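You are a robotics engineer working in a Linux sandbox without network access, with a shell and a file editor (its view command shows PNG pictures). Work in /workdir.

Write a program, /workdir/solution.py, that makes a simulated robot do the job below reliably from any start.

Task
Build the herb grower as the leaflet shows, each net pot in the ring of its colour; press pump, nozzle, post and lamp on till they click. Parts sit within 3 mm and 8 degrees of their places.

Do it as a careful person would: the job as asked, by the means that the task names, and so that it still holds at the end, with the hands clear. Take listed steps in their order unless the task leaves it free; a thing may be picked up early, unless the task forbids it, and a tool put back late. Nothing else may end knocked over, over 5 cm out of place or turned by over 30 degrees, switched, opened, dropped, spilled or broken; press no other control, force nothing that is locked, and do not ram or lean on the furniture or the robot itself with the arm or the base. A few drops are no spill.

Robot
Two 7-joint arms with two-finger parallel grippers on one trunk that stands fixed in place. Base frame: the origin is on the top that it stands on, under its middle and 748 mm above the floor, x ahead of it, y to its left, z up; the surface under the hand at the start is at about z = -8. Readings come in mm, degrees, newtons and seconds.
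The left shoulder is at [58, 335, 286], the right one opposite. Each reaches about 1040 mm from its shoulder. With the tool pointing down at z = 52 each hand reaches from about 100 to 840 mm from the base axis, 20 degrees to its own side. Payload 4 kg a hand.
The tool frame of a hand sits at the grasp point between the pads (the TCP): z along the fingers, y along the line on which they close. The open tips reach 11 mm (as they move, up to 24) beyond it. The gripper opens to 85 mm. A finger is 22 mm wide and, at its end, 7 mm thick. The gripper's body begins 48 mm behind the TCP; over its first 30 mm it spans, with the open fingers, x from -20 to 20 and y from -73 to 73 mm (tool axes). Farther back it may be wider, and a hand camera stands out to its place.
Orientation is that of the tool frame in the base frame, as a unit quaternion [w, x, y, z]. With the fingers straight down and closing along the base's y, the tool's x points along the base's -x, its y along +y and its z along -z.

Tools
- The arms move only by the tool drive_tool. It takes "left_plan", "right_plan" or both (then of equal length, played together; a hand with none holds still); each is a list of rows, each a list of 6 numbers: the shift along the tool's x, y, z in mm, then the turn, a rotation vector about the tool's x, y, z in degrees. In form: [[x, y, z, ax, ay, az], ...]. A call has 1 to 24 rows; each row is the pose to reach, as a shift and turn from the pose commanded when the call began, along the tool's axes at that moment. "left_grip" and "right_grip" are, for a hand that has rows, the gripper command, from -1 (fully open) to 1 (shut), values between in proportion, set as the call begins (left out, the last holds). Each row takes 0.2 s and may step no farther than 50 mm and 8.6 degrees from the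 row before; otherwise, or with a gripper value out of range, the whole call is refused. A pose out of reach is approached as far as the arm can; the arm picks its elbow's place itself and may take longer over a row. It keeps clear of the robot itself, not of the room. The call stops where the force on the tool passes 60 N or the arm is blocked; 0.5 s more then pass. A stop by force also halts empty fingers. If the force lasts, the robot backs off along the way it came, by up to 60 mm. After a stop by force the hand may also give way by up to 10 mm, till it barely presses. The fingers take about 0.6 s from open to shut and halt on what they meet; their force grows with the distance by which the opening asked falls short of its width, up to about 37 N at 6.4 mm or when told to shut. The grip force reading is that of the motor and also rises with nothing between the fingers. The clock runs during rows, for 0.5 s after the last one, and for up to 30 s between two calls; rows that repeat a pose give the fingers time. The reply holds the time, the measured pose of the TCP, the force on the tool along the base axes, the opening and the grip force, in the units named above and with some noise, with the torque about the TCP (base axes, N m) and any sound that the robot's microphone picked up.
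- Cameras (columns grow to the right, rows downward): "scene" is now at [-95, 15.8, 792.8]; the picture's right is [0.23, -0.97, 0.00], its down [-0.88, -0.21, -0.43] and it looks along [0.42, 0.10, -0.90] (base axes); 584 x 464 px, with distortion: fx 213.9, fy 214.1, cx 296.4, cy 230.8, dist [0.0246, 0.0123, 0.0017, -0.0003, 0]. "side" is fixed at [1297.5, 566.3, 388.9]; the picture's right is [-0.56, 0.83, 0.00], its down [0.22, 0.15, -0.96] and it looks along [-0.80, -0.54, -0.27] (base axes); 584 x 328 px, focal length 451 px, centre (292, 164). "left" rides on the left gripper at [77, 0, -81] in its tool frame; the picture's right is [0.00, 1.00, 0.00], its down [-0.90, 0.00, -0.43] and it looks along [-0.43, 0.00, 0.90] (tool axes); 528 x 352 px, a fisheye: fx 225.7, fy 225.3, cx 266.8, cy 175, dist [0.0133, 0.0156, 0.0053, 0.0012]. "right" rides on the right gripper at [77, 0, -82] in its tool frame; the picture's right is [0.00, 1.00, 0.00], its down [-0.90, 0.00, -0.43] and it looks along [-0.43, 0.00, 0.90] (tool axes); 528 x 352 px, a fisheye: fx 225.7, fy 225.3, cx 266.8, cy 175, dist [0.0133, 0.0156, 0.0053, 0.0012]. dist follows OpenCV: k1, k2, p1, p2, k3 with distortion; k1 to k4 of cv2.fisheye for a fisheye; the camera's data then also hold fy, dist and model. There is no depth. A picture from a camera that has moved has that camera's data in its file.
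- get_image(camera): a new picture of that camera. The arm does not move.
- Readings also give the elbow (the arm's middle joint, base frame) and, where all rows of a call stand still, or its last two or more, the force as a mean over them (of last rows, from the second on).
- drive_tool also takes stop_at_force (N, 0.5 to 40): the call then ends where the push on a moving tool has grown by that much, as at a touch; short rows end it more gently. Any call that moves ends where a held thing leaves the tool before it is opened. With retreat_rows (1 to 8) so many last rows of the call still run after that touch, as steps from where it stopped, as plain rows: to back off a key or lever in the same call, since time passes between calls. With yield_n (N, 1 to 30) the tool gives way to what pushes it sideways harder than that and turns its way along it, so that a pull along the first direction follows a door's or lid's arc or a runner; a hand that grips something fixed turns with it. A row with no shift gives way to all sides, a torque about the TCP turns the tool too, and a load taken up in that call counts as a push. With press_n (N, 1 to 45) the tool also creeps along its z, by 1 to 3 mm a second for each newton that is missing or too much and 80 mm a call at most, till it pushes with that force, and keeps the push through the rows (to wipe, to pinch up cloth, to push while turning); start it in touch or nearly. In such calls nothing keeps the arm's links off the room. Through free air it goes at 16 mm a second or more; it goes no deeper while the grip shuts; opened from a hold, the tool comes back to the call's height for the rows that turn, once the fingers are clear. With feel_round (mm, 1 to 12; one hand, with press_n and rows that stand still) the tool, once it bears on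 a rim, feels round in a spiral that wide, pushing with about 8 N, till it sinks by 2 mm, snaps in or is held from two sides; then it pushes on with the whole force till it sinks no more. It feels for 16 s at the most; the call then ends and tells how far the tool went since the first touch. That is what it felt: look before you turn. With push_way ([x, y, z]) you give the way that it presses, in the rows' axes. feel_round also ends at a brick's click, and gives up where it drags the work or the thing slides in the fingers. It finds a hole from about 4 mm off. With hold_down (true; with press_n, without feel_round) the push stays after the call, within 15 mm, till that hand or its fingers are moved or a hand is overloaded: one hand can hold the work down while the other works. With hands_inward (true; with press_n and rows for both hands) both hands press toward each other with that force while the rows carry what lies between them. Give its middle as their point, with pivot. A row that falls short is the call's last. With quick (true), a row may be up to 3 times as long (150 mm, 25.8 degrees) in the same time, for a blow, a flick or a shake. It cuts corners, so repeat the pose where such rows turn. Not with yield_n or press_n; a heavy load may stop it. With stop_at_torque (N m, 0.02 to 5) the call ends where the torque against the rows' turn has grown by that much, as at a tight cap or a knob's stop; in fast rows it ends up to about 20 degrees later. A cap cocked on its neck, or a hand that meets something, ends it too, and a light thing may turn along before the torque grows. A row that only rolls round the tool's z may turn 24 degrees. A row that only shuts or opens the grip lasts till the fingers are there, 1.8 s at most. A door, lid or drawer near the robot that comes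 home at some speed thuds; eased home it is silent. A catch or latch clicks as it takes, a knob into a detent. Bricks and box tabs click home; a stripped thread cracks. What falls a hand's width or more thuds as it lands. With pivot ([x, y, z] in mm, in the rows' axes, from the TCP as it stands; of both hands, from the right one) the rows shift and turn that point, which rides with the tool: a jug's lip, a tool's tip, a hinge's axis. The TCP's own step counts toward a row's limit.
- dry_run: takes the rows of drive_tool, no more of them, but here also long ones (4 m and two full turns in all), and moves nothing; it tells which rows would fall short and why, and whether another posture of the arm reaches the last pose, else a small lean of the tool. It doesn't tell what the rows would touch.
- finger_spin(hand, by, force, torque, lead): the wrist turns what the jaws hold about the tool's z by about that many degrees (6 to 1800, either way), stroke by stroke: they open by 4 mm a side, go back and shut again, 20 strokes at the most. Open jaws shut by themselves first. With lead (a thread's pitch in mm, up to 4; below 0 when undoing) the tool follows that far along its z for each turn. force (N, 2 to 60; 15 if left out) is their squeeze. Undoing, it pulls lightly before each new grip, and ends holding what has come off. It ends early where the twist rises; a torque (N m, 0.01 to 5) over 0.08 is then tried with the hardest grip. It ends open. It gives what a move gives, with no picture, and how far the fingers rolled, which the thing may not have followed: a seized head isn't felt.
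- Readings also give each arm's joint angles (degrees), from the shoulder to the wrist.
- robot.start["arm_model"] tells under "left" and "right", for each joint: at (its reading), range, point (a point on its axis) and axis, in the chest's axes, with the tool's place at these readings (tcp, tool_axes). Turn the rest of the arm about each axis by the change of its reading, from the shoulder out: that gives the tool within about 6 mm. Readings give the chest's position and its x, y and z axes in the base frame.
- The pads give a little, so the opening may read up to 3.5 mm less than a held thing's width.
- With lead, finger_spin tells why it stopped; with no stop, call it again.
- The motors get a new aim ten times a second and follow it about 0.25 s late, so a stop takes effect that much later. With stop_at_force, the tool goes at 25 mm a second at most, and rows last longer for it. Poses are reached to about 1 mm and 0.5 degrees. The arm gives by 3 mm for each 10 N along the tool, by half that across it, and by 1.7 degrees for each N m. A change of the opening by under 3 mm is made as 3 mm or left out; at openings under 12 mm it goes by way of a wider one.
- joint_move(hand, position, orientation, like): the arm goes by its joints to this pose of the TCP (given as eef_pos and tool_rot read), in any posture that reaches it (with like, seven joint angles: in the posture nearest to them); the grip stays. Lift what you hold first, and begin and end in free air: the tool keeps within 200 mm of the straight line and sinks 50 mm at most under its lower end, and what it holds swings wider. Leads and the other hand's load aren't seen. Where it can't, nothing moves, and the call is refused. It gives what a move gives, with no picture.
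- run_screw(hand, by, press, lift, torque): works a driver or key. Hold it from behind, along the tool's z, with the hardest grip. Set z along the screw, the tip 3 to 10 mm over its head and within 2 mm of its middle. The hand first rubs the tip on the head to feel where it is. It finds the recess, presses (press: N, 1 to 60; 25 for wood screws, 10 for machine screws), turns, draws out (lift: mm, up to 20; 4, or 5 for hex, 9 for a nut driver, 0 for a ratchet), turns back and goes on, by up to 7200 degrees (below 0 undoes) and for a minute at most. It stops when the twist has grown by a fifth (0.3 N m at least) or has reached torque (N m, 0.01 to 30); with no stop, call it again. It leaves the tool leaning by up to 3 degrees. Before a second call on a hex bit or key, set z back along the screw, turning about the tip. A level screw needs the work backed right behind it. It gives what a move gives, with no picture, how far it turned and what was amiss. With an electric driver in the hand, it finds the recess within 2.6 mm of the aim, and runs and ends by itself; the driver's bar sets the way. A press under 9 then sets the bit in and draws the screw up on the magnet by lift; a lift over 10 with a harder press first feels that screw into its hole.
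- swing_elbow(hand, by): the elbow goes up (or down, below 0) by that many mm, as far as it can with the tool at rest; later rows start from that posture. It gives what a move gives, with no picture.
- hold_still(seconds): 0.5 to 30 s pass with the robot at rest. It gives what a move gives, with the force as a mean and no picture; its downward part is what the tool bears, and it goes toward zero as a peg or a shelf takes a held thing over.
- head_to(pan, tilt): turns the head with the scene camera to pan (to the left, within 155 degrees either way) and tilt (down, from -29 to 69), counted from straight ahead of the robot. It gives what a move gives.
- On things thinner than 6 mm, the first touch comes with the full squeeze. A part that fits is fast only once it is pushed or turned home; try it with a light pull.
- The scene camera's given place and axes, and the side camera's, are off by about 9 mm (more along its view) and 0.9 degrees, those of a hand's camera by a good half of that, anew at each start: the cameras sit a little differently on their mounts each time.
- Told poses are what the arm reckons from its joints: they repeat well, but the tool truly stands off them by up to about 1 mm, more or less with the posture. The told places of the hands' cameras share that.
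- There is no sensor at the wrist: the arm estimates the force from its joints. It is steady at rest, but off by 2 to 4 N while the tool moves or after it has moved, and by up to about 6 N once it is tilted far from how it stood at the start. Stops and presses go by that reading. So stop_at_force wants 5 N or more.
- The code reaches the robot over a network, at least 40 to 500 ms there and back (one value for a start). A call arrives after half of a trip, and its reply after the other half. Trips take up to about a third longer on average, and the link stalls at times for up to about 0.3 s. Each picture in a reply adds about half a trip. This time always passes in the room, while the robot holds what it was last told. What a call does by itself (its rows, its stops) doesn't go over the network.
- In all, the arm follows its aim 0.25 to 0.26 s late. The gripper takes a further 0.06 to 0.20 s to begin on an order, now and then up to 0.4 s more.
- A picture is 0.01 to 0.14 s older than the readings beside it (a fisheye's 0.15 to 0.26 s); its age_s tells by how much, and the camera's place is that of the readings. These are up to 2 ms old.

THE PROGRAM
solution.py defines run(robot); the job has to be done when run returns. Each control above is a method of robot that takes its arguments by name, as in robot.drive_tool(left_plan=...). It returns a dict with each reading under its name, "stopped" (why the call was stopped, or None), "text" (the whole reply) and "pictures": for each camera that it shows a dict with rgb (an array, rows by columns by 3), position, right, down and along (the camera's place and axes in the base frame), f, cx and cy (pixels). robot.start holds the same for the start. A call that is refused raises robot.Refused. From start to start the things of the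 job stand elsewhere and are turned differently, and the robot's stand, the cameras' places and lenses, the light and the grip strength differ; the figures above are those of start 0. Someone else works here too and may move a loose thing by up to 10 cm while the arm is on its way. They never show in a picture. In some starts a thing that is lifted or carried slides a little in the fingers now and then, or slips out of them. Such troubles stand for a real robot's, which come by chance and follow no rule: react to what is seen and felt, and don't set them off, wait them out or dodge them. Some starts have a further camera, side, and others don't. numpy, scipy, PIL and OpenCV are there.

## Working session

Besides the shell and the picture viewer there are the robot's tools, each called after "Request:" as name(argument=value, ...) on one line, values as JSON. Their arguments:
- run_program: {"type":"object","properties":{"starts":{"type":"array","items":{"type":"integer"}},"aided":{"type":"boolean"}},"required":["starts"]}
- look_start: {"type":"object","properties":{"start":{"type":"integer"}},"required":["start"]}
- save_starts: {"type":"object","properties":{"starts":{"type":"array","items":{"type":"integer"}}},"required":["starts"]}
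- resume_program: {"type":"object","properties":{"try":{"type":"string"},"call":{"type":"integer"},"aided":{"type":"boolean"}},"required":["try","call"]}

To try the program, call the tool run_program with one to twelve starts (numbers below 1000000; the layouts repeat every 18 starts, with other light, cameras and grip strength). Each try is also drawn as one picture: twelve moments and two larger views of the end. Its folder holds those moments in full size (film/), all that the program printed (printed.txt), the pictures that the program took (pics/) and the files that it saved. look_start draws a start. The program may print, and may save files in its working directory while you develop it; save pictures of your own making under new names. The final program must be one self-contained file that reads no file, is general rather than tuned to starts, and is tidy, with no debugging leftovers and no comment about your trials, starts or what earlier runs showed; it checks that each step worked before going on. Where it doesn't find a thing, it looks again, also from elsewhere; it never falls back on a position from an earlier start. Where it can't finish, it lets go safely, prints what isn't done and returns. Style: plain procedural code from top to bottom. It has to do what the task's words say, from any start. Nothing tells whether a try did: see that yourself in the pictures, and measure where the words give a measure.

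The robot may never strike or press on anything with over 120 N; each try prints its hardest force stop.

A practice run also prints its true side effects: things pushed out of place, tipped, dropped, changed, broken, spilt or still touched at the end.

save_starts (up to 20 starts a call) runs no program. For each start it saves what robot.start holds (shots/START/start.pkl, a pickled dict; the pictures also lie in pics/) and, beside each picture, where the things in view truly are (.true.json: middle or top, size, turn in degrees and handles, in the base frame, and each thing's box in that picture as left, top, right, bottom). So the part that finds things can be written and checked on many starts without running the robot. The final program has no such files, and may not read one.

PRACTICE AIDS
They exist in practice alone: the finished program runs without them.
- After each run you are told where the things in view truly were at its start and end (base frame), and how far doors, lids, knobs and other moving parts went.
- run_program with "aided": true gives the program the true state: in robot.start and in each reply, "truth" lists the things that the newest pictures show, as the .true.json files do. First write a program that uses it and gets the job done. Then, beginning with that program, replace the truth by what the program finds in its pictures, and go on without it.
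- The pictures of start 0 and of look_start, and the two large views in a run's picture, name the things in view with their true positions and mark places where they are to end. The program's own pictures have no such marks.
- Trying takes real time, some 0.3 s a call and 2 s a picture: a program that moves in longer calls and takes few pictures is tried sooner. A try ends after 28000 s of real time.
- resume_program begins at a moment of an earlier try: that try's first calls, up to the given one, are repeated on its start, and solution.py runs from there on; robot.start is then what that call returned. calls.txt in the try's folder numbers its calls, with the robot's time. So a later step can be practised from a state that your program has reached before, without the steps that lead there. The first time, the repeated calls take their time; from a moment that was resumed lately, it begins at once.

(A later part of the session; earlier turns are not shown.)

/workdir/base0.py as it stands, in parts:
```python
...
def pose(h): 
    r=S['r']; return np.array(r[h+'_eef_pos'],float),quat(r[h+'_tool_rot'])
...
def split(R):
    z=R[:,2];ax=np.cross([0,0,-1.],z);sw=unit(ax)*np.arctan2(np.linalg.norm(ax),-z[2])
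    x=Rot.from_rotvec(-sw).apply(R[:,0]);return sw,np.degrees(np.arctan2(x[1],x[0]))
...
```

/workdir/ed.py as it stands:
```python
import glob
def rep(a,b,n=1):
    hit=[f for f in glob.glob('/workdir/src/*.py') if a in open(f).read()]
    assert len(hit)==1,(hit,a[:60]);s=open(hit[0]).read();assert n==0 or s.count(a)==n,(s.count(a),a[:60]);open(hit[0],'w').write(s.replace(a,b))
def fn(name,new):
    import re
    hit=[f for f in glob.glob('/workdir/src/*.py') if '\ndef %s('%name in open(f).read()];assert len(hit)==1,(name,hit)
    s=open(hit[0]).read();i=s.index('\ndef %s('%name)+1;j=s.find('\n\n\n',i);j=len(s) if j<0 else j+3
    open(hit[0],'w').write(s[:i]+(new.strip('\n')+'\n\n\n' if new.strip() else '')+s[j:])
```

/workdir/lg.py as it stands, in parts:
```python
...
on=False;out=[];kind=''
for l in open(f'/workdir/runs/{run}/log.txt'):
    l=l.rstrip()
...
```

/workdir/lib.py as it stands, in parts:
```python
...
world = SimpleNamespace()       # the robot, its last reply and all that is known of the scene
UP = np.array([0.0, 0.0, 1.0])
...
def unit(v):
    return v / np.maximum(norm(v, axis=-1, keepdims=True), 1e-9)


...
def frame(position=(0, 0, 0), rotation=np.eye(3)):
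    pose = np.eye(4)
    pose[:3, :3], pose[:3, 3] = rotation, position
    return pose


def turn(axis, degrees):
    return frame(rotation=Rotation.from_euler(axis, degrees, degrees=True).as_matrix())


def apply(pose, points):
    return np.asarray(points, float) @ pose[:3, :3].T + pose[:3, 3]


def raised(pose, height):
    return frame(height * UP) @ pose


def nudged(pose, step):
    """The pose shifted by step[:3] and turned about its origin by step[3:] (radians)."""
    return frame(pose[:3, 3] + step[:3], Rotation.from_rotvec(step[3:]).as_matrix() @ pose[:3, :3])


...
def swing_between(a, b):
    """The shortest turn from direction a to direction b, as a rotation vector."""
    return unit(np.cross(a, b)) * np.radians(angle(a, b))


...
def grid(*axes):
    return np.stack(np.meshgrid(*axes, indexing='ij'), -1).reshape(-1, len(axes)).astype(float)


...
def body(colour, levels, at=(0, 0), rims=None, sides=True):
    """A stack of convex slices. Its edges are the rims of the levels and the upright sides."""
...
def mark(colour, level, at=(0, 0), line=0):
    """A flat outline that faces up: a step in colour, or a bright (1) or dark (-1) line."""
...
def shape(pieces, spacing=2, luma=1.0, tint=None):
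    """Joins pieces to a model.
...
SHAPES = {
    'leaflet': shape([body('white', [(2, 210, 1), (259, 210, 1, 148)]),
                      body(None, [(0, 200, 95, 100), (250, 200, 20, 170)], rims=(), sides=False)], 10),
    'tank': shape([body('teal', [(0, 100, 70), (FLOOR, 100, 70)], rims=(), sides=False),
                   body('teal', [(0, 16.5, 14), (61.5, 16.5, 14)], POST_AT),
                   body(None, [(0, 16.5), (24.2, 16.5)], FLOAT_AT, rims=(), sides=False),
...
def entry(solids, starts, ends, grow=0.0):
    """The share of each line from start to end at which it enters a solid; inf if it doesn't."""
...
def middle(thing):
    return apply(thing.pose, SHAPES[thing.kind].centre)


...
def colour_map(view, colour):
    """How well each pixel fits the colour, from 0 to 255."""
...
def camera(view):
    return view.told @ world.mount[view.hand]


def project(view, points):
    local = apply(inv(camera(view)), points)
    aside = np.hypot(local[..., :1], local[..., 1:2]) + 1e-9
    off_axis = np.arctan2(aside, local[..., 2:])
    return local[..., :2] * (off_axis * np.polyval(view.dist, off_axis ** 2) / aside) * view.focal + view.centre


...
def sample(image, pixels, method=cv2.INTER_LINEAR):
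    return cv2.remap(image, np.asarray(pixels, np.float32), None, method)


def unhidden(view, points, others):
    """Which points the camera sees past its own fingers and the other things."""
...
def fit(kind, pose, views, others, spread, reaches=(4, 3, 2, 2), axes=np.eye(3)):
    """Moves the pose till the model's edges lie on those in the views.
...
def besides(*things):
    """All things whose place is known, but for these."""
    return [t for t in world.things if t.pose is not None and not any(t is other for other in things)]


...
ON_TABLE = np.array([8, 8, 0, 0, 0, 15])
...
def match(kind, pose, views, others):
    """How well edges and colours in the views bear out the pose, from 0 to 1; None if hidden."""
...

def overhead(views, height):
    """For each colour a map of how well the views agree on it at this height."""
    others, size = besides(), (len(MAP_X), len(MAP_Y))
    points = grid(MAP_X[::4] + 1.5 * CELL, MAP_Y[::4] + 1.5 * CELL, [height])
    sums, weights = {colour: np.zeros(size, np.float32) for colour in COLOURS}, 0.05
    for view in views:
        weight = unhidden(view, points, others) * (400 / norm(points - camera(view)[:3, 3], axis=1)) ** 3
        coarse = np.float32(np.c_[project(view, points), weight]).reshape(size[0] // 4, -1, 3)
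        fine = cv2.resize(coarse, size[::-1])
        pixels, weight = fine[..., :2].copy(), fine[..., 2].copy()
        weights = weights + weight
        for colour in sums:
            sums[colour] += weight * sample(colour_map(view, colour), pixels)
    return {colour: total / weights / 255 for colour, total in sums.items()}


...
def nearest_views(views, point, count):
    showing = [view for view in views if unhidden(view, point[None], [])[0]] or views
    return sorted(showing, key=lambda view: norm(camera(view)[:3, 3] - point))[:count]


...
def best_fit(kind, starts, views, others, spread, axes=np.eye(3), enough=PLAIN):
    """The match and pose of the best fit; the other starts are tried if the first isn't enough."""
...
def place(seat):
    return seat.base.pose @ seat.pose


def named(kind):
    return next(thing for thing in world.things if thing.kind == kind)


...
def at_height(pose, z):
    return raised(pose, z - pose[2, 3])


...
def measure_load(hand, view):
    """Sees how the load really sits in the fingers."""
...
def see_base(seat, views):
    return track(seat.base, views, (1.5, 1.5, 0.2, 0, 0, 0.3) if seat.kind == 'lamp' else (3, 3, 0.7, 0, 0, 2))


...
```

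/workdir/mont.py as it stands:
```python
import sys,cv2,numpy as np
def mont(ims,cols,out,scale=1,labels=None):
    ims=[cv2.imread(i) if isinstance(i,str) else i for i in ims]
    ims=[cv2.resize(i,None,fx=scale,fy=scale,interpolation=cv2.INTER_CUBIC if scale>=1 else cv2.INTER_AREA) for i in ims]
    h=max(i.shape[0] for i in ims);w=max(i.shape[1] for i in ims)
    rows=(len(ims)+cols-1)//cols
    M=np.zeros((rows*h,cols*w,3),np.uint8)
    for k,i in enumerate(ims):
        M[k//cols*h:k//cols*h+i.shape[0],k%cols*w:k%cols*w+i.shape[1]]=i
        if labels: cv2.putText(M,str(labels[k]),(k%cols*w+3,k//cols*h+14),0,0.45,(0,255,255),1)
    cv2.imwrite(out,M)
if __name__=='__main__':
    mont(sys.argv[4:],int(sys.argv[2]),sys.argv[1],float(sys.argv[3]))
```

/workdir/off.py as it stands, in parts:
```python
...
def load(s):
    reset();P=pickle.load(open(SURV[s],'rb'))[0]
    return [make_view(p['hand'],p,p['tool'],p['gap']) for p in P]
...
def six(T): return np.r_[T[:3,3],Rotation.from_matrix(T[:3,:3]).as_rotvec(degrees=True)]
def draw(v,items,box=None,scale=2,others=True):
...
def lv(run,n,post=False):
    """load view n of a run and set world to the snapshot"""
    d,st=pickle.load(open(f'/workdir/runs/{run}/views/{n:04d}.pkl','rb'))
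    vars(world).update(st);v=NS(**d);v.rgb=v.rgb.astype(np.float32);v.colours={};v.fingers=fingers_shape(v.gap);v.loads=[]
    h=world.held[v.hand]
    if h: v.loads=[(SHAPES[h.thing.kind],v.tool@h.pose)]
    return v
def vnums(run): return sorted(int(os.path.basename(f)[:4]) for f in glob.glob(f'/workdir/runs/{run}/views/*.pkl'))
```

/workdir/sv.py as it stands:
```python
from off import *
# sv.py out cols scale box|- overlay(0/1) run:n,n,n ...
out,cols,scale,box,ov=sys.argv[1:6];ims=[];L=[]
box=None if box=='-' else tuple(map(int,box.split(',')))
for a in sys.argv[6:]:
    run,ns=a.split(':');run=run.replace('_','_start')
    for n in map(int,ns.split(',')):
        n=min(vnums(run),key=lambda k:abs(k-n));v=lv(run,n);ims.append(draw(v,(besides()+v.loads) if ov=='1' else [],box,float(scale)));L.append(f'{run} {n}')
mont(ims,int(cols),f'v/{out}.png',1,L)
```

```bash
cd /workdir && python lg.py 014_3 '#144' 44 0 | cut -c1-130; grep "track dome 0.[0-3]" runs/014_start5/log.txt | cut -c1-100;  python lg.py 014_1 '#53' 8 0 | cut -c1-150
```

```text
 #144 l n24 [380.8 43.3 158.1 |-0.4 0.5 y-6.2] F [-0.6 0.4 -1.7] gap 10.0/35
 #145 324.4s swing l n0 [380.7 43.3 158.0 |-0.4 0.5 y-6.2] F [-0.3 0.2 -1.3] gap 10.0/36
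 view 146 left
 <load left 0.72 [382.5 42.4 115.4 |-0.4 0.8 y83.7] in tool d [0.5 0.2 4.8] rot [-0.2 -0.5 0.2]
 <track tank 1 [470.3 32.7 -4.4 |0 0 y83.6] d[0.0 0 0.0 |0 0 y0.0]
 #147 l n4 [468.9 33.3 158.3 |-0.1 -0.3 y-6.3] F [-2.6 0.7 -1.8] gap 10.0/36
 #148 l n4 [466.8 33.8 126.8 |-0.1 -0.3 y-6.3] F [-0.4 0.7 0. ] gap 10.0/36
 view 149 left
 <load left 0.81 [469.5 33.1 84.4 |-0.1 0.3 y83.7] in tool d [ 0.4 -0. -0.2] rot [-0. -0.3 -0.2]
 <track tank 1 [470.3 32.7 -4.4 |0 0 y83.6] d[0.0 0 0.0 |0 0 y0.0]
 #150 l n3 [467.5 33.3 123.2 |-0.1 -0.3 y-6.3] F [-0.5 0.4 -1.5] gap 10.0/35
 #151 l n13 [467.7 33.7 104.6 |0.6 -0.7 y-6.5] F [-0.7 0.1 2.1] gap 10.0/36 STOP row 11 touch
 >press left 100.50 11
  #152 l n2 [467.7 32.9 104.6 |0.3 -0.7 y-6.5] F [-2.2 0.6 5.6] gap 10.0/36
  #153 l n2 [467.8 32.9 104.5 |0.1 -0.7 y-6.5] F [-4.2 2.6 11.4] gap 10.0/36
  #154 l n2 [467.8 32.7 104.6 |0.1 -0.6 y-6.5] F [-1.8 0.3 2.2] gap 10.0/36
 #155 l n4 [467.8 33.5 126.3 |0 -0.6 y-6.5] F [-0.3 -0.1 -1.9] gap 10.0/36
 view 156 left
 <load left 0.80 [470.5 34.1 83.6 |1.5 0 y83.6] in tool d [-0.3 -1. 0.3] rot [ 1.4 -0.2 -0.1]
 <track tank 1 [470.3 32.7 -4.4 |0 0 y83.6] d[0.0 0 0.0 |0 0 y0.0]
 #157 l n3 [467.7 33.6 122.7 |-1.7 -0.8 y-6.5] F [-0.9 0.1 -0.4] gap 10.0/36
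 #158 l n13 [467.3 33.3 100.9 |-1.6 -0.6 y-6.4] F [-0.8 -0.6 0.7] gap 10.0/36 STOP row 13 touch
 #159 l n1 [467.2 33.4 100.7 |-1.6 -0.6 y-6.5] F [-0.4 0.1 0.4] gap 28.4/0
 #160 l n4 [467.3 33.6 131.3 |-1.6 -0.6 y-6.5] F [-0.3 0.1 -1.7] gap 28.4/0
<put True
 view 161 left
 <track tank 1 [470.3 32.7 -4.4 |0 0 y83.6] d[0.0 0 0.0 |0 0 y0.0]
 <sits_right deck True 0.76 0.56
===== purple pot call 161 table -3.5
<plan_move purple pot PLAN purple pot right cost 0.5 seat True gaps 35/53/53 from [547.8 -127.6 55.4 |0 0 y14.6] to [428.8 -23.0 9
 #162 l n16 [398.8 539.4 299.7 |0.2 0.2 y-49.8] F [-0.5 -0.6 -0.8] gap 28.4/0
 #163 r n14 [546.9 -127.3 109.6 |-0.2 0.1 y14.7] F [-0.4 -0.7 -2. ] gap 85.2/0
 view 164 right
 <track purple pot 0.01 0.01 [547.8 -127.6 -3.5 |0 0 y4.6] d[0.0 0 0 |0 0 y0]
 >search purple pot
  #165 r n20 [511.2 -115.4 193.7 |0.2 -0.2 y159.9] F [-0.2 2.1 -1.1] gap 85.2/0
  #166 366.5s swing r n0 [511.2 -115.2 193.6 |0.2 0 y159.9] F [-1.9 1.1 0. ] gap 85.2/0
  view 167 right
  #168 r n12 [555.0 -88.6 193.7 |0.1 0.4 y80.0] F [-0.4 2.8 -1.2] gap 85.2/0
  view 169 right
  #170 r n12 [587.2 -128.1 193.8 |-0.2 -0.3 y0.1] F [-1.8 1.8 -1.1] gap 85.2/0
  view 171 right
  #172 r n15 [540.8 -166.5 193.3 |0.2 0.3 y-100.2] F [-0.6 2.1 1.2] gap 85.2/0
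  #173 381.6s swing r n0 [540.7 -166.0 193.8 |0.2 0.1 y-100.1] F [0.6 0.2 0.1] gap 85.2/0
(540 lines)
  <track dome 0.01 0.01 [554.0 24.2 -4.7 |-0.0 -0.0 y2.6] d[-0.0 0.0 0.0 |-0.0 -0.0 y0.0] 
 #53 l n6 [439.4 592.4 98.1 |-1.7 -1.0 y-60.2] F [-0.9 1.2 -1.5] gap 60.0/0
<put True
===== pump call 53 table -10.2
<plan_move pump PLAN pump left cost 6.6 seat False gaps 42/60/60 from [433.2 602.0 15.5 |-39.1 -22.6 y119.7] to [450.6 705.4 20.6 |-39.0 -22.5 y-60.0]
 #54 l n24 [434.1 600.6 107.4 |-34.1 -19.7 y96.5] F [-2.2 -1.7 1. ] gap 84.8/0
 #55 l n5 [433.2 602.0 101.4 |-38.7 -22.6 y119.9] F [-0.5 -2.3 1.3] gap 84.8/0
 #56 133.9s swing l n0 [433.6 601.8 101.7 |-38.7 -22.5 y119.8] F [-1.1 -0.8 0.3] gap 84.8/0
 view 57 left
(777 lines)
```

```bash
cd /workdir && python lg.py 014_5 '#72' 20 0 | cut -c1-110; python lg.py 014_5 'post' 100 0 -b | grep "load\|view 4[89]" | cut -c1-130 | tail -14; cat > t10.py <<'E'
from off import *
for run,n in (('014_start1',120),('014_start2',86),('014_start3',89),('014_start5',104)):
    v=lv(run,n);seat=world.steps[1];th=named('nozzle');see_base(seat,[v])
    goal, others = place(seat), besides(th)
    s1,p1 = best_fit(th.kind, [goal], [v], others, np.array([1, 1, 0.3, 0.3, 0.3, 1]))
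    starts = [raised(goal @ tilt, 5) for tilt in [frame()] + [turn(a, t) for a in 'xy' for t in (-15, 15)]]
    s2,p2 = best_fit(th.kind, starts, [v], others, np.array([3, 3, 0.3, 1, 1, 1]), enough=1)
    ns=[k for k in vnums(run) if n<k<n+11];vs=[lv(run,k) for k in ns];seat=world.steps[1];see_base(seat,vs);g2=place(seat)
    s3,p3=best_fit('nozzle',[g2],vs,besides(named('nozzle')),np.array([3,3,3,3,3,1]))
    print(run,round(s1,2),six(inv(goal)@p1),round(s2,2),six(inv(goal)@p2),'multi',round(s3,2),six(inv(g2)@p3))
E
python t10.py; python sv.py a 3 1.5 100,60,430,330 1 014_5:104,146,477,507 014_3:146,149
```

```text
 view 72 right
 <load right 0.83 [523.2 -136.2 82.2 |-0.2 -1.5 y-4.6] in tool d [ 0.4 -0.3 -0.3] rot [-0.1 1.3 -0. ]
 <track tank 0.72 0.72 [527.2 -136.0 -5.9 |0 0 y95.5] d[0.5 -3.9 0.4 |0 0 y-0.1]
 #73 r n3 [527.6 -136.4 120.1 |0.1 1.8 y-3.9] F [-0.2 1.7 -1. ] gap 27.6/33
 #74 r n4 [526.8 -136.2 88.6 |0.1 1.5 y-4.4] F [0. 0. 0.2] gap 27.6/33
 view 75 right
 <load right 0.83 [527.3 -136.2 51.2 |0.2 0 y-4.7] in tool d [ 0.3 0.1 -0.6] rot [ 0.1 -0.2 0. ]
 <track tank 0.73 0.73 [526.9 -136.2 -5.5 |0 0 y95.5] d[-0.2 0.3 0.4 |0 0 y0]
 #76 r n3 [527.1 -136.0 84.1 |0.1 1.5 y-4.4] F [-0.7 1. -0.2] gap 27.6/33
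 #77 r n2 [526.2 -135.9 84.4 |0.1 1.5 y-4.4] F [-0.9 0.9 -0.5] gap 27.6/32
 #78 r n10 [525.7 -136.0 76.5 |0.1 1.6 y-4.4] F [ 0.2 0.5 -4.5] gap 27.6/33 STOP row 7 touch
 >press right 63.24 22 77.24
  #79 r n2 [525.9 -135.4 76.5 |0.2 1.5 y-4.4] F [-0.6 0.4 0.8] gap 27.6/33
  #80 r n2 [526.0 -135.4 76.2 |0.2 1.5 y-4.4] F [-2. -0.1 6.5] gap 27.6/33
  #81 r n2 [525.8 -135.3 75.5 |0.1 1.4 y-4.4] F [-2.1 -0.5 10.3] gap 27.6/33
  #82 r n2 [526.0 -135.2 74.8 |0.1 1.4 y-4.4] F [-3.3 -0.9 15.2] gap 27.6/34
  #83 r n2 [526.6 -135.4 74.1 |0.3 1.1 y-4.4] F [-3.2 -0.1 19.2] gap 27.6/33
  #84 r n2 [527.4 -135.4 73.5 |0.3 1.1 y-4.4] F [-2.9 -1.5 22.2] gap 27.6/32
  #85 r n2 [527.4 -135.4 73.3 |0.4 0.9 y-4.4] F [-3.4 -0.9 27.1] gap 27.6/33
  #86 r n2 [527.4 -135.4 73.3 |0.4 0.8 y-4.4] F [-5.4 -1.7 32.7] gap 27.6/33
(771 lines)
 <load right 0.69 [433.7 -144.5 92.4 |0.3 -0.1 y-84.1] in tool d [-1.1 0.1 -3.5] rot [0.1 0.4 0.1]
 <load right 0.73 [433.4 -145.7 65.5 |-0.2 0.5 y-84.5] in tool d [-1.2 -0. 0.8] rot [ 0. -0.3 -0. ]
 view 482 right
 <load right 0.71 [438.6 -143.6 65.1 |0.6 -1.6 y-84.2] in tool d [0.5 0.1 1.3] rot [0.2 1.1 0. ]
 view 486 right
 <load right 0.64 [436.7 -146.1 65.2 |-0.2 -0.7 y-84.3] in tool d [0.3 0.7 1.1] rot [-0.2 0.6 0.1]
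 view 490 right
 <load right 0.65 [434.2 -144.0 66.8 |0.4 0.2 y-84.3] in tool d [-0.5 -0.4 -0.2] rot [ 0.3 -0.3 -0. ]
 view 494 right
 <load right 0.65 [433.5 -146.6 66.1 |-0.3 0.4 y-84.3] in tool d [-0.5 0.1 -0. ] rot [-0.2 -0.2 -0. ]
 view 499 right
 <load right 0.69 [432.2 -144.4 66.7 |0.3 0.4 y-83.9] in tool d [-0.4 0.1 0. ] rot [ 0.1 -0.4 0. ]
 <load right 0.75 [433.1 -144.7 83.0 |0.2 0.8 y-84.3] in tool d [-1. 0. -0.2] rot [-0.2 -0.7 -0. ]
 <load right 0.82 [430.9 -144.6 66.7 |0.2 1.0 y-84.4] in tool d [-1.2 -0.1 -0.4] rot [ 0.1 -1. -0. ]
014_start1 0.73 [-0.53  0.65  0.1  -0.02  0.02  0.05] 0.88 [ 1.76 -0.84  4.98  0.2   0.16  0.05] multi 0.74 [-0.45  0.01  1.9   0.12  1.67 -0.06]
014_start2 0.57 [ 0.96  0.97  0.14 -0.04  0.03 -0.04] 0.78 [-1.03 -1.3   5.   -0.1  -0.17 -0.02] multi 0.7 [-0.63 -0.09  1.87 -0.51  2.17 -0.06]
014_start3 0.64 [ 0.58 -0.02  0.09 -0.02 -0.03  0.01] 0.84 [-1.86 -0.37  4.98  0.   -0.68 -0.05] multi 0.72 [-0.05 -0.09  1.79 -0.19  0.11  0.04]
014_start5 0.62 [ 0.83  0.53  0.08 -0.06  0.05 -0.02] 0.78 [ 0.31 -1.9   4.99  0.3   0.6  -0.03] multi 0.78 [-0.07  0.13  1.78  1.21  2.53 -0.18]
```

View /workdir/v/a.png

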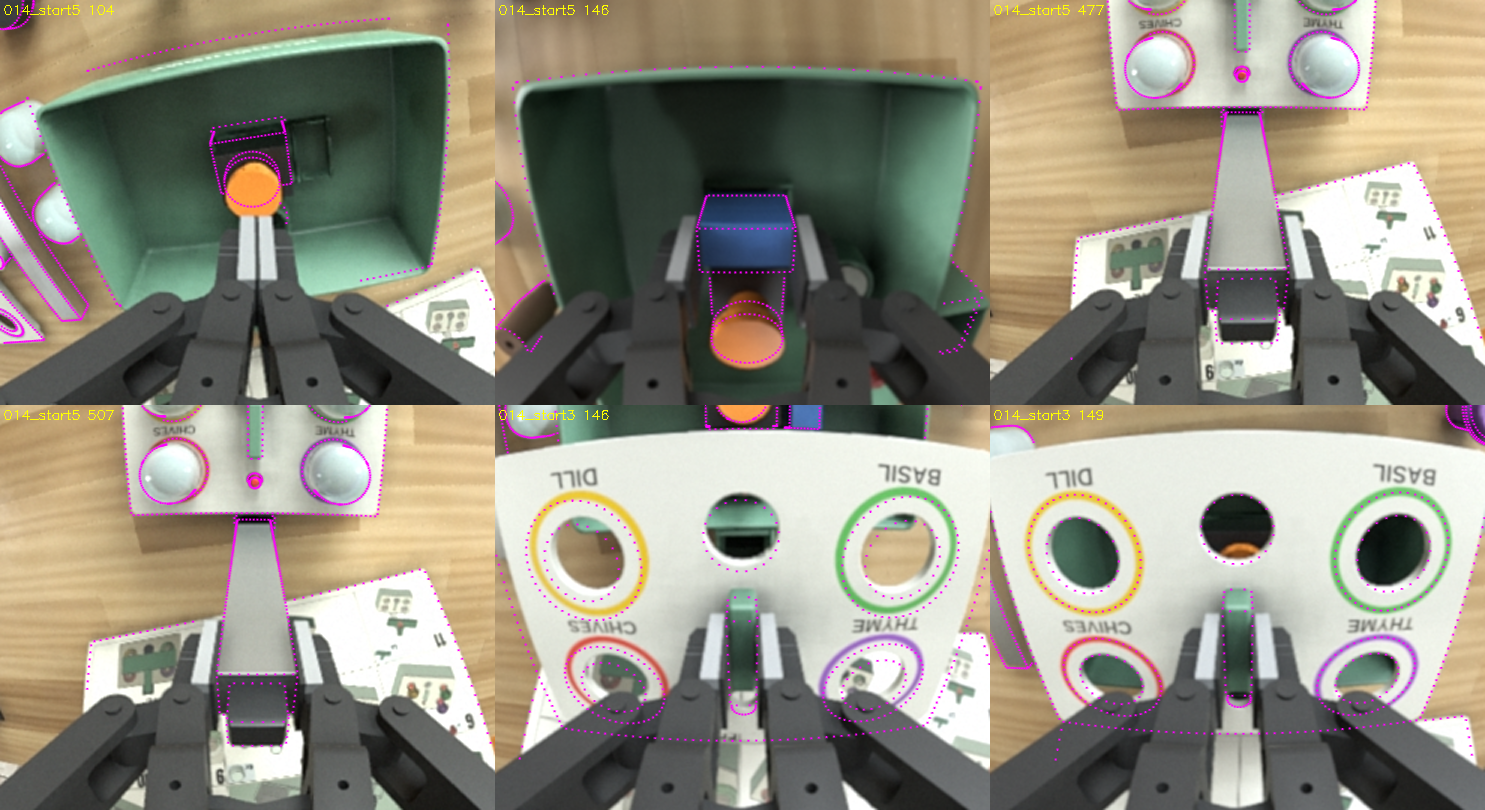

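```bash
cd /workdir && python - <<'E'
from ed import *
rep('''def overhead(views, height):''','''def cover(kind, pose, views, others):
    """By how much the part's own colours outweigh all others within its outline in the views."""
    model, total = SHAPES[kind], 0
    centre, steps = apply(pose, model.centre), np.linspace(-model.radius, model.radius, 44)
    for view in views:
        eye = camera(view)[:3, 3]
        facing = nudged(frame(), np.r_[centre, swing_between(UP, unit(eye - centre))])
        rays = 2 * (apply(facing, grid(steps, steps, [0])) - eye)
        share = entry(model.solids, apply(inv(pose), eye), apply(inv(pose), eye + rays))
        points = eye + share[share < 1, None] * rays[share < 1]
        pixels = project(view, np.r_[[centre], points[unhidden(view, points, others)]])[None]
        total += (np.max([sample(colour_map(view, c), pixels) for c in model.skins], axis=0) / 255 - 0.35).sum()
    return total


def overhead(views, height):''')
E
cat > t10.py <<'E'
from off import *
runs=sorted({f.split('/')[1] for f in glob.glob('runs/01[2-4]_*/states/*.pkl')})
for run in runs:
    f=sorted(glob.glob(f'runs/{run}/states/*.pkl'))[0];st,n0,_=pickle.load(open(f,'rb'))
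    vs=[lv(run,n) for n in vnums(run) if n<=n0]
    if len(vs)<10: continue
    vars(world).update(st)
    for kind,axis,angs in(('pump','x',(0,90,180,270)),('post','x',(0,180)),('pellet','x',(0,180)),('nozzle','x',(0,180)),('cap','x',(0,180)),('dome','x',(0,180))):
        p=named(kind);near=nearest_views(vs,middle(p),6);hub=frame((0,0,15.3) if kind=='pump' else SHAPES[kind].centre);o=[]
        for a in angs:
            T=fit(kind,p.pose@hub@turn(axis,a)@inv(hub),near,besides(p),ON_TABLE);t=time.time()
            o.append((match(kind,T,near,besides(p)),cover(kind,T,near,besides(p))))
        print(run[-7:] if kind=='pump' else '',kind[:4],' '.join('%.0f/%.0f'%(100*m,100*c/o[0][1]) for m,c in o),end=' |')
    print()
E
python t10.py
```

```text
start15 pump 59/100 61/101 30/94 41/95 | post 65/100 44/97 | pell 63/100 32/88 | nozz 67/100 26/82 | cap 75/100 34/94 | dome 58/100 33/99 |
start16 pump 62/100 36/100 66/106 45/100 | post 75/100 51/97 | pell 71/100 41/91 | nozz 72/100 24/78 | cap 83/100 40/98 | dome 63/100 38/99 |
_start4 pump 52/100 48/101 54/105 41/100 | post 73/100 50/97 | pell 60/100 33/86 | nozz 76/100 25/81 | cap 83/100 36/96 | dome 68/100 40/99 |
_start6 pump 46/100 34/99 48/106 35/100 | post 72/100 48/98 | pell 75/100 36/90 | nozz 74/100 22/77 | cap 76/100 37/95 | dome 60/100 39/99 |
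_start1 pump 71/100 71/102 40/96 49/96 | post 71/100 48/97 | pell 61/100 34/89 | nozz 74/100 23/77 | cap 76/100 37/95 | dome 56/100 38/101 |
start12 pump 62/100 69/103 60/103 49/99 | post 71/100 52/98 | pell 69/100 39/88 | nozz 73/100 30/80 | cap 79/100 37/95 | dome 63/100 40/100 |
_start2 pump 55/100 38/99 62/106 41/100 | post 67/100 48/97 | pell 76/100 46/95 | nozz 75/100 22/82 | cap 78/100 36/95 | dome 58/100 35/100 |
_start3 pump 50/100 40/102 53/106 28/99 | post 69/100 47/98 | pell 66/100 35/89 | nozz 75/100 31/78 | cap 78/100 37/98 | dome 60/100 35/99 |
_start5 pump 60/100 44/100 68/105 38/100 | post 63/100 44/97 | pell 49/100 26/88 | nozz 75/100 25/83 | cap 72/100 35/100 | dome 49/100 34/98 |
_start8 pump 68/100 68/101 42/95 47/95 | post 70/100 49/98 | pell 65/100 38/86 | nozz 77/100 31/86 | cap 78/100 36/96 | dome 61/100 34/100 |
```

```bash
cd /workdir && python - <<'E'
from ed import *
rep('''        total += (np.max([sample(colour_map(view, c), pixels) for c in model.skins], axis=0) / 255 - 0.35).sum()
''','''        shades = np.max([sample(colour_map(view, colour), pixels) for colour in model.skins], axis=0) / 255
        total += (shades - 0.35).sum() / norm(eye - centre) ** 2
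''')
rep("model.radius, 44)","model.radius, 70)")
E
sed -i "s/,('post','x',(0,180)),('pellet'.*$/,):/; s#'%.0f/%.0f'#'%.0f/%.1f'#" t10.py; python t10.py; cat > t11.py <<'E'
from off import *
ims=[]
for run,n in(('014_start12',49),('014_start8',52),('014_start5',49),('014_start2',49),('014_start5',507),('014_start1',455)):
    n=min(vnums(run),key=lambda k:abs(k-n));v=lv(run,n)
    if not v.loads: print(run,n);continue
    for _ in range(3): measure_load(v.hand,v)
    ims.append(draw(v,v.loads,(200,150,335,310),3.6))
mont(ims,3,'v/a.png',1,['']*len(ims))
E
python t11.py
```

```text
start15 pump 59/100.0 61/98.2 30/95.3 41/98.2 |
start16 pump 62/100.0 36/97.4 66/100.0 45/97.2 |
_start4 pump 52/100.0 48/98.3 54/100.4 41/96.8 |
_start6 pump 46/100.0 34/96.7 48/100.0 35/97.1 |
_start1 pump 71/100.0 71/99.1 40/96.0 49/99.1 |
start12 pump 62/100.0 69/101.9 60/104.4 49/101.9 |
_start2 pump 55/100.0 38/96.7 62/100.1 41/97.5 |
_start3 pump 50/100.0 40/98.3 53/100.2 28/97.0 |
_start5 pump 60/100.0 44/96.9 68/100.0 38/97.4 |
_start8 pump 68/100.0 68/98.7 42/96.1 47/98.6 |
```

View /workdir/v/a.png

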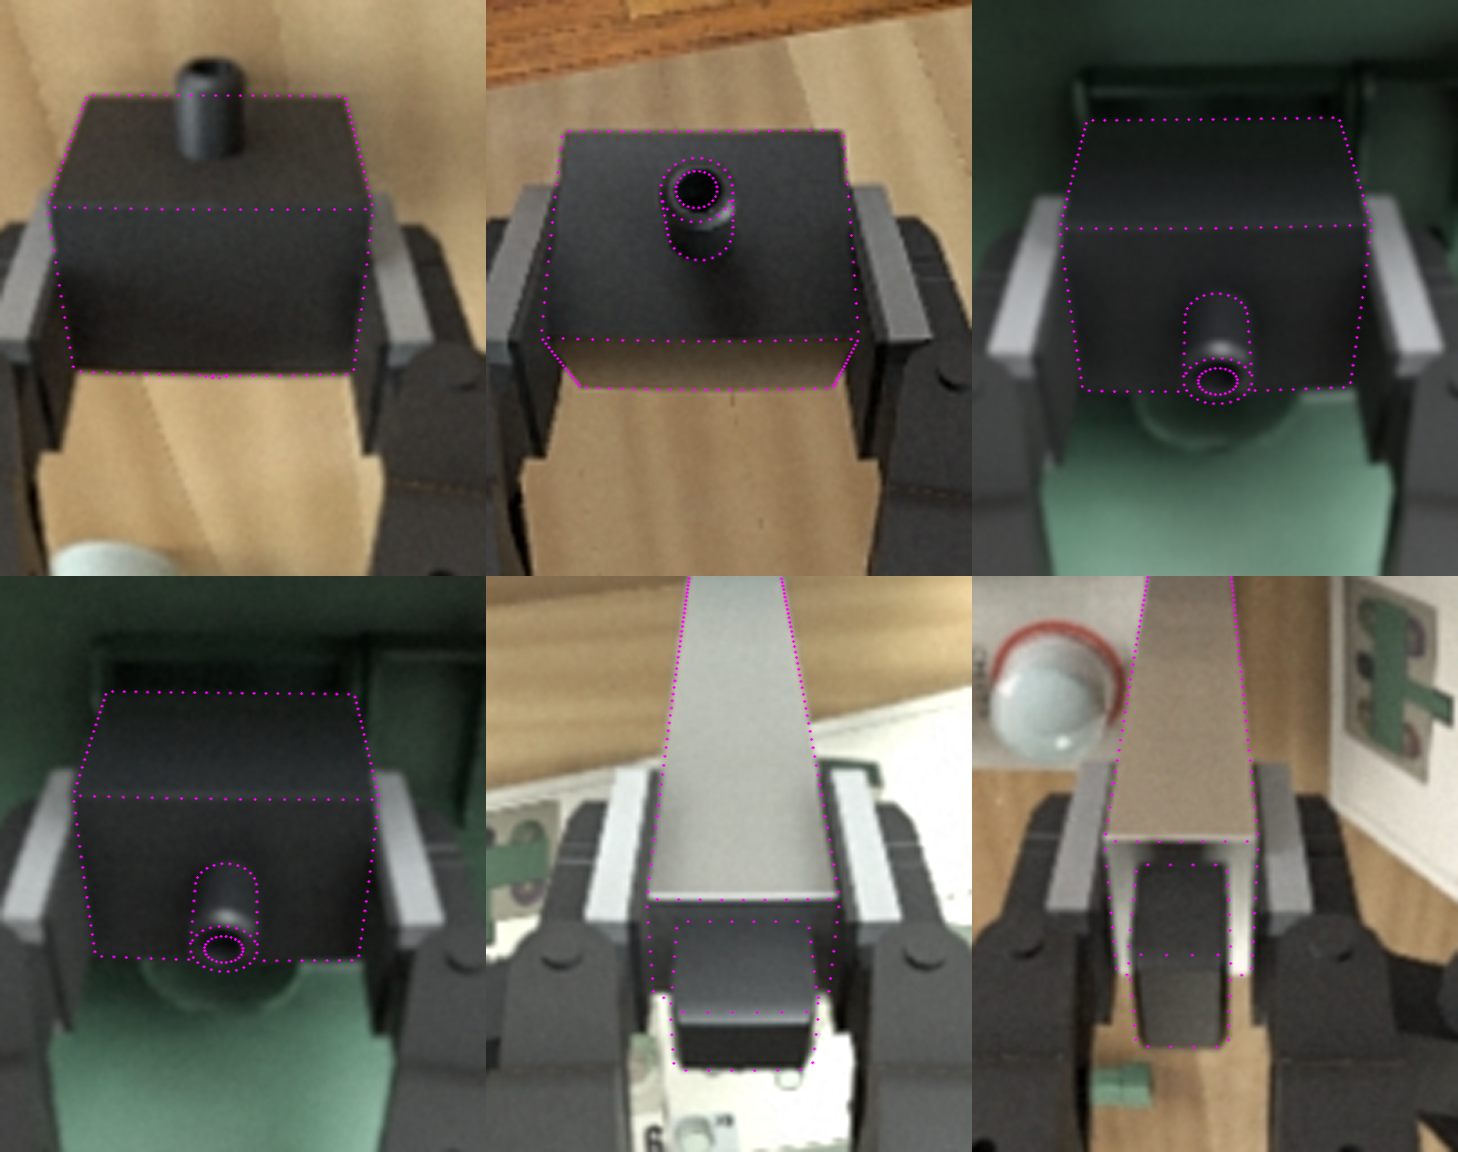

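```bash
cd /workdir && cat > t10.py <<'E'
from off import *
import lib,re
ims=[]
for run,n in (('014_start1',120),('014_start2',86),('014_start3',89),('014_start5',104)):
    ns=[k for k in vnums(run) if n-40<k<n+11];vs=[lv(run,k) for k in ns]
    if run[-1]=='5': vs=vs[-5:]
    t=named('tank');T=t.pose
    for _ in range(3): T=fit('tank',T,vs[-4:],besides(t),np.array([3,3,3,0,0,2]))
    SHAPES['fr']=shape([body(None,[(-5,1,1),(-4,1,1)],rims=(),sides=False),mark(None,(11.3,10.7,18.7),(-37.5,0),1)],1)
    F=T
    for _ in range(3): F=fit('fr',F,vs[-5:],besides(),np.array([2,2,1,0,0,0]),(2,2))
    print(run,'tank z-table %.1f'%(T[2,3]-world.table),'frame',six(inv(T)@F)[:3],end=' ')
    L=open(f'runs/{run}/log.txt').read();k=int(re.findall(r'view (\d+)',L[:L.index('<sits_right filter')])[-1])
    v=lv(run,k);t=named('tank');T=fit('tank',t.pose,[v],besides(t),np.array([3,3,.1,0,0,2]));f=named('filter');P=fit('filter',at_height(f.pose,world.table+4),[v],besides(f),np.array([3,3,.01,0,0,3]))
    print('filter',six(inv(T)@P))
v=lv('014_start12',97);T=named('tank').pose
ims=[draw(v,[(SHAPES['fr'],T),named('tank')],(210,150,350,250),5)]
v=lv('014_start12',94);T=fit('tank',T,[v],[],np.array([3,3,.1,0,0,2]));ims+=[draw(v,[(SHAPES['fr'],T),(SHAPES['tank'],T)],(225,125,330,200),6.6)]
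mont([cv2.convertScaleAbs(i,alpha=1.8) for i in ims],2,'v/a.png',1,['',''])
E
python t10.py; python lg.py 014_5 'filter' 100 0 | grep "n8 \|load" | cut -c1-110
```

```text
014_start1 tank z-table 0.8 frame [-0.85  0.19  1.83] filter [-38.09   0.12   3.92  -0.    -0.     0.26]
014_start2 tank z-table 0.2 frame [-0.12  0.07  2.56] filter [-37.55   0.28   4.6   -0.    -0.     0.76]
014_start3 tank z-table 0.6 frame [-0.59 -0.33  1.93] filter [-37.72  -0.07   4.84   0.    -0.     0.08]
014_start5 tank z-table 0.5 frame [-0.44  0.23  0.61] filter [-37.01  -0.38   5.6   -0.     0.    -0.21]
 <load left 0.82 [523.5 -174.7 83.4 |0.2 0.4 y96.0] in tool d [ 0.1 0.2 -0.3] rot [-0.1 -0.3 0. ]
 <load left 0.70 [524.1 -174.1 12.5 |1.7 0.4 y95.3] in tool d [0.8 0.4 1.5] rot [-0.3 -1.8 0.1]
 #148 l n8 [523.8 -168.0 44.2 |-10.3 -1.1 y-84.5] F [-0.9 1.1 1.1] gap 34.0/20 STOP row 8 touch
 <load left 0.72 [523.6 -172.8 12.3 |0.3 -0.2 y95.9] in tool d [-0.4 -0.2 0.7] rot [ 0.3 -0.2 0. ]
 #156 l n8 [524.0 -168.0 44.1 |-10.3 -1.2 y-84.5] F [0.4 1. 0.6] gap 34.0/20 STOP row 8 touch
```

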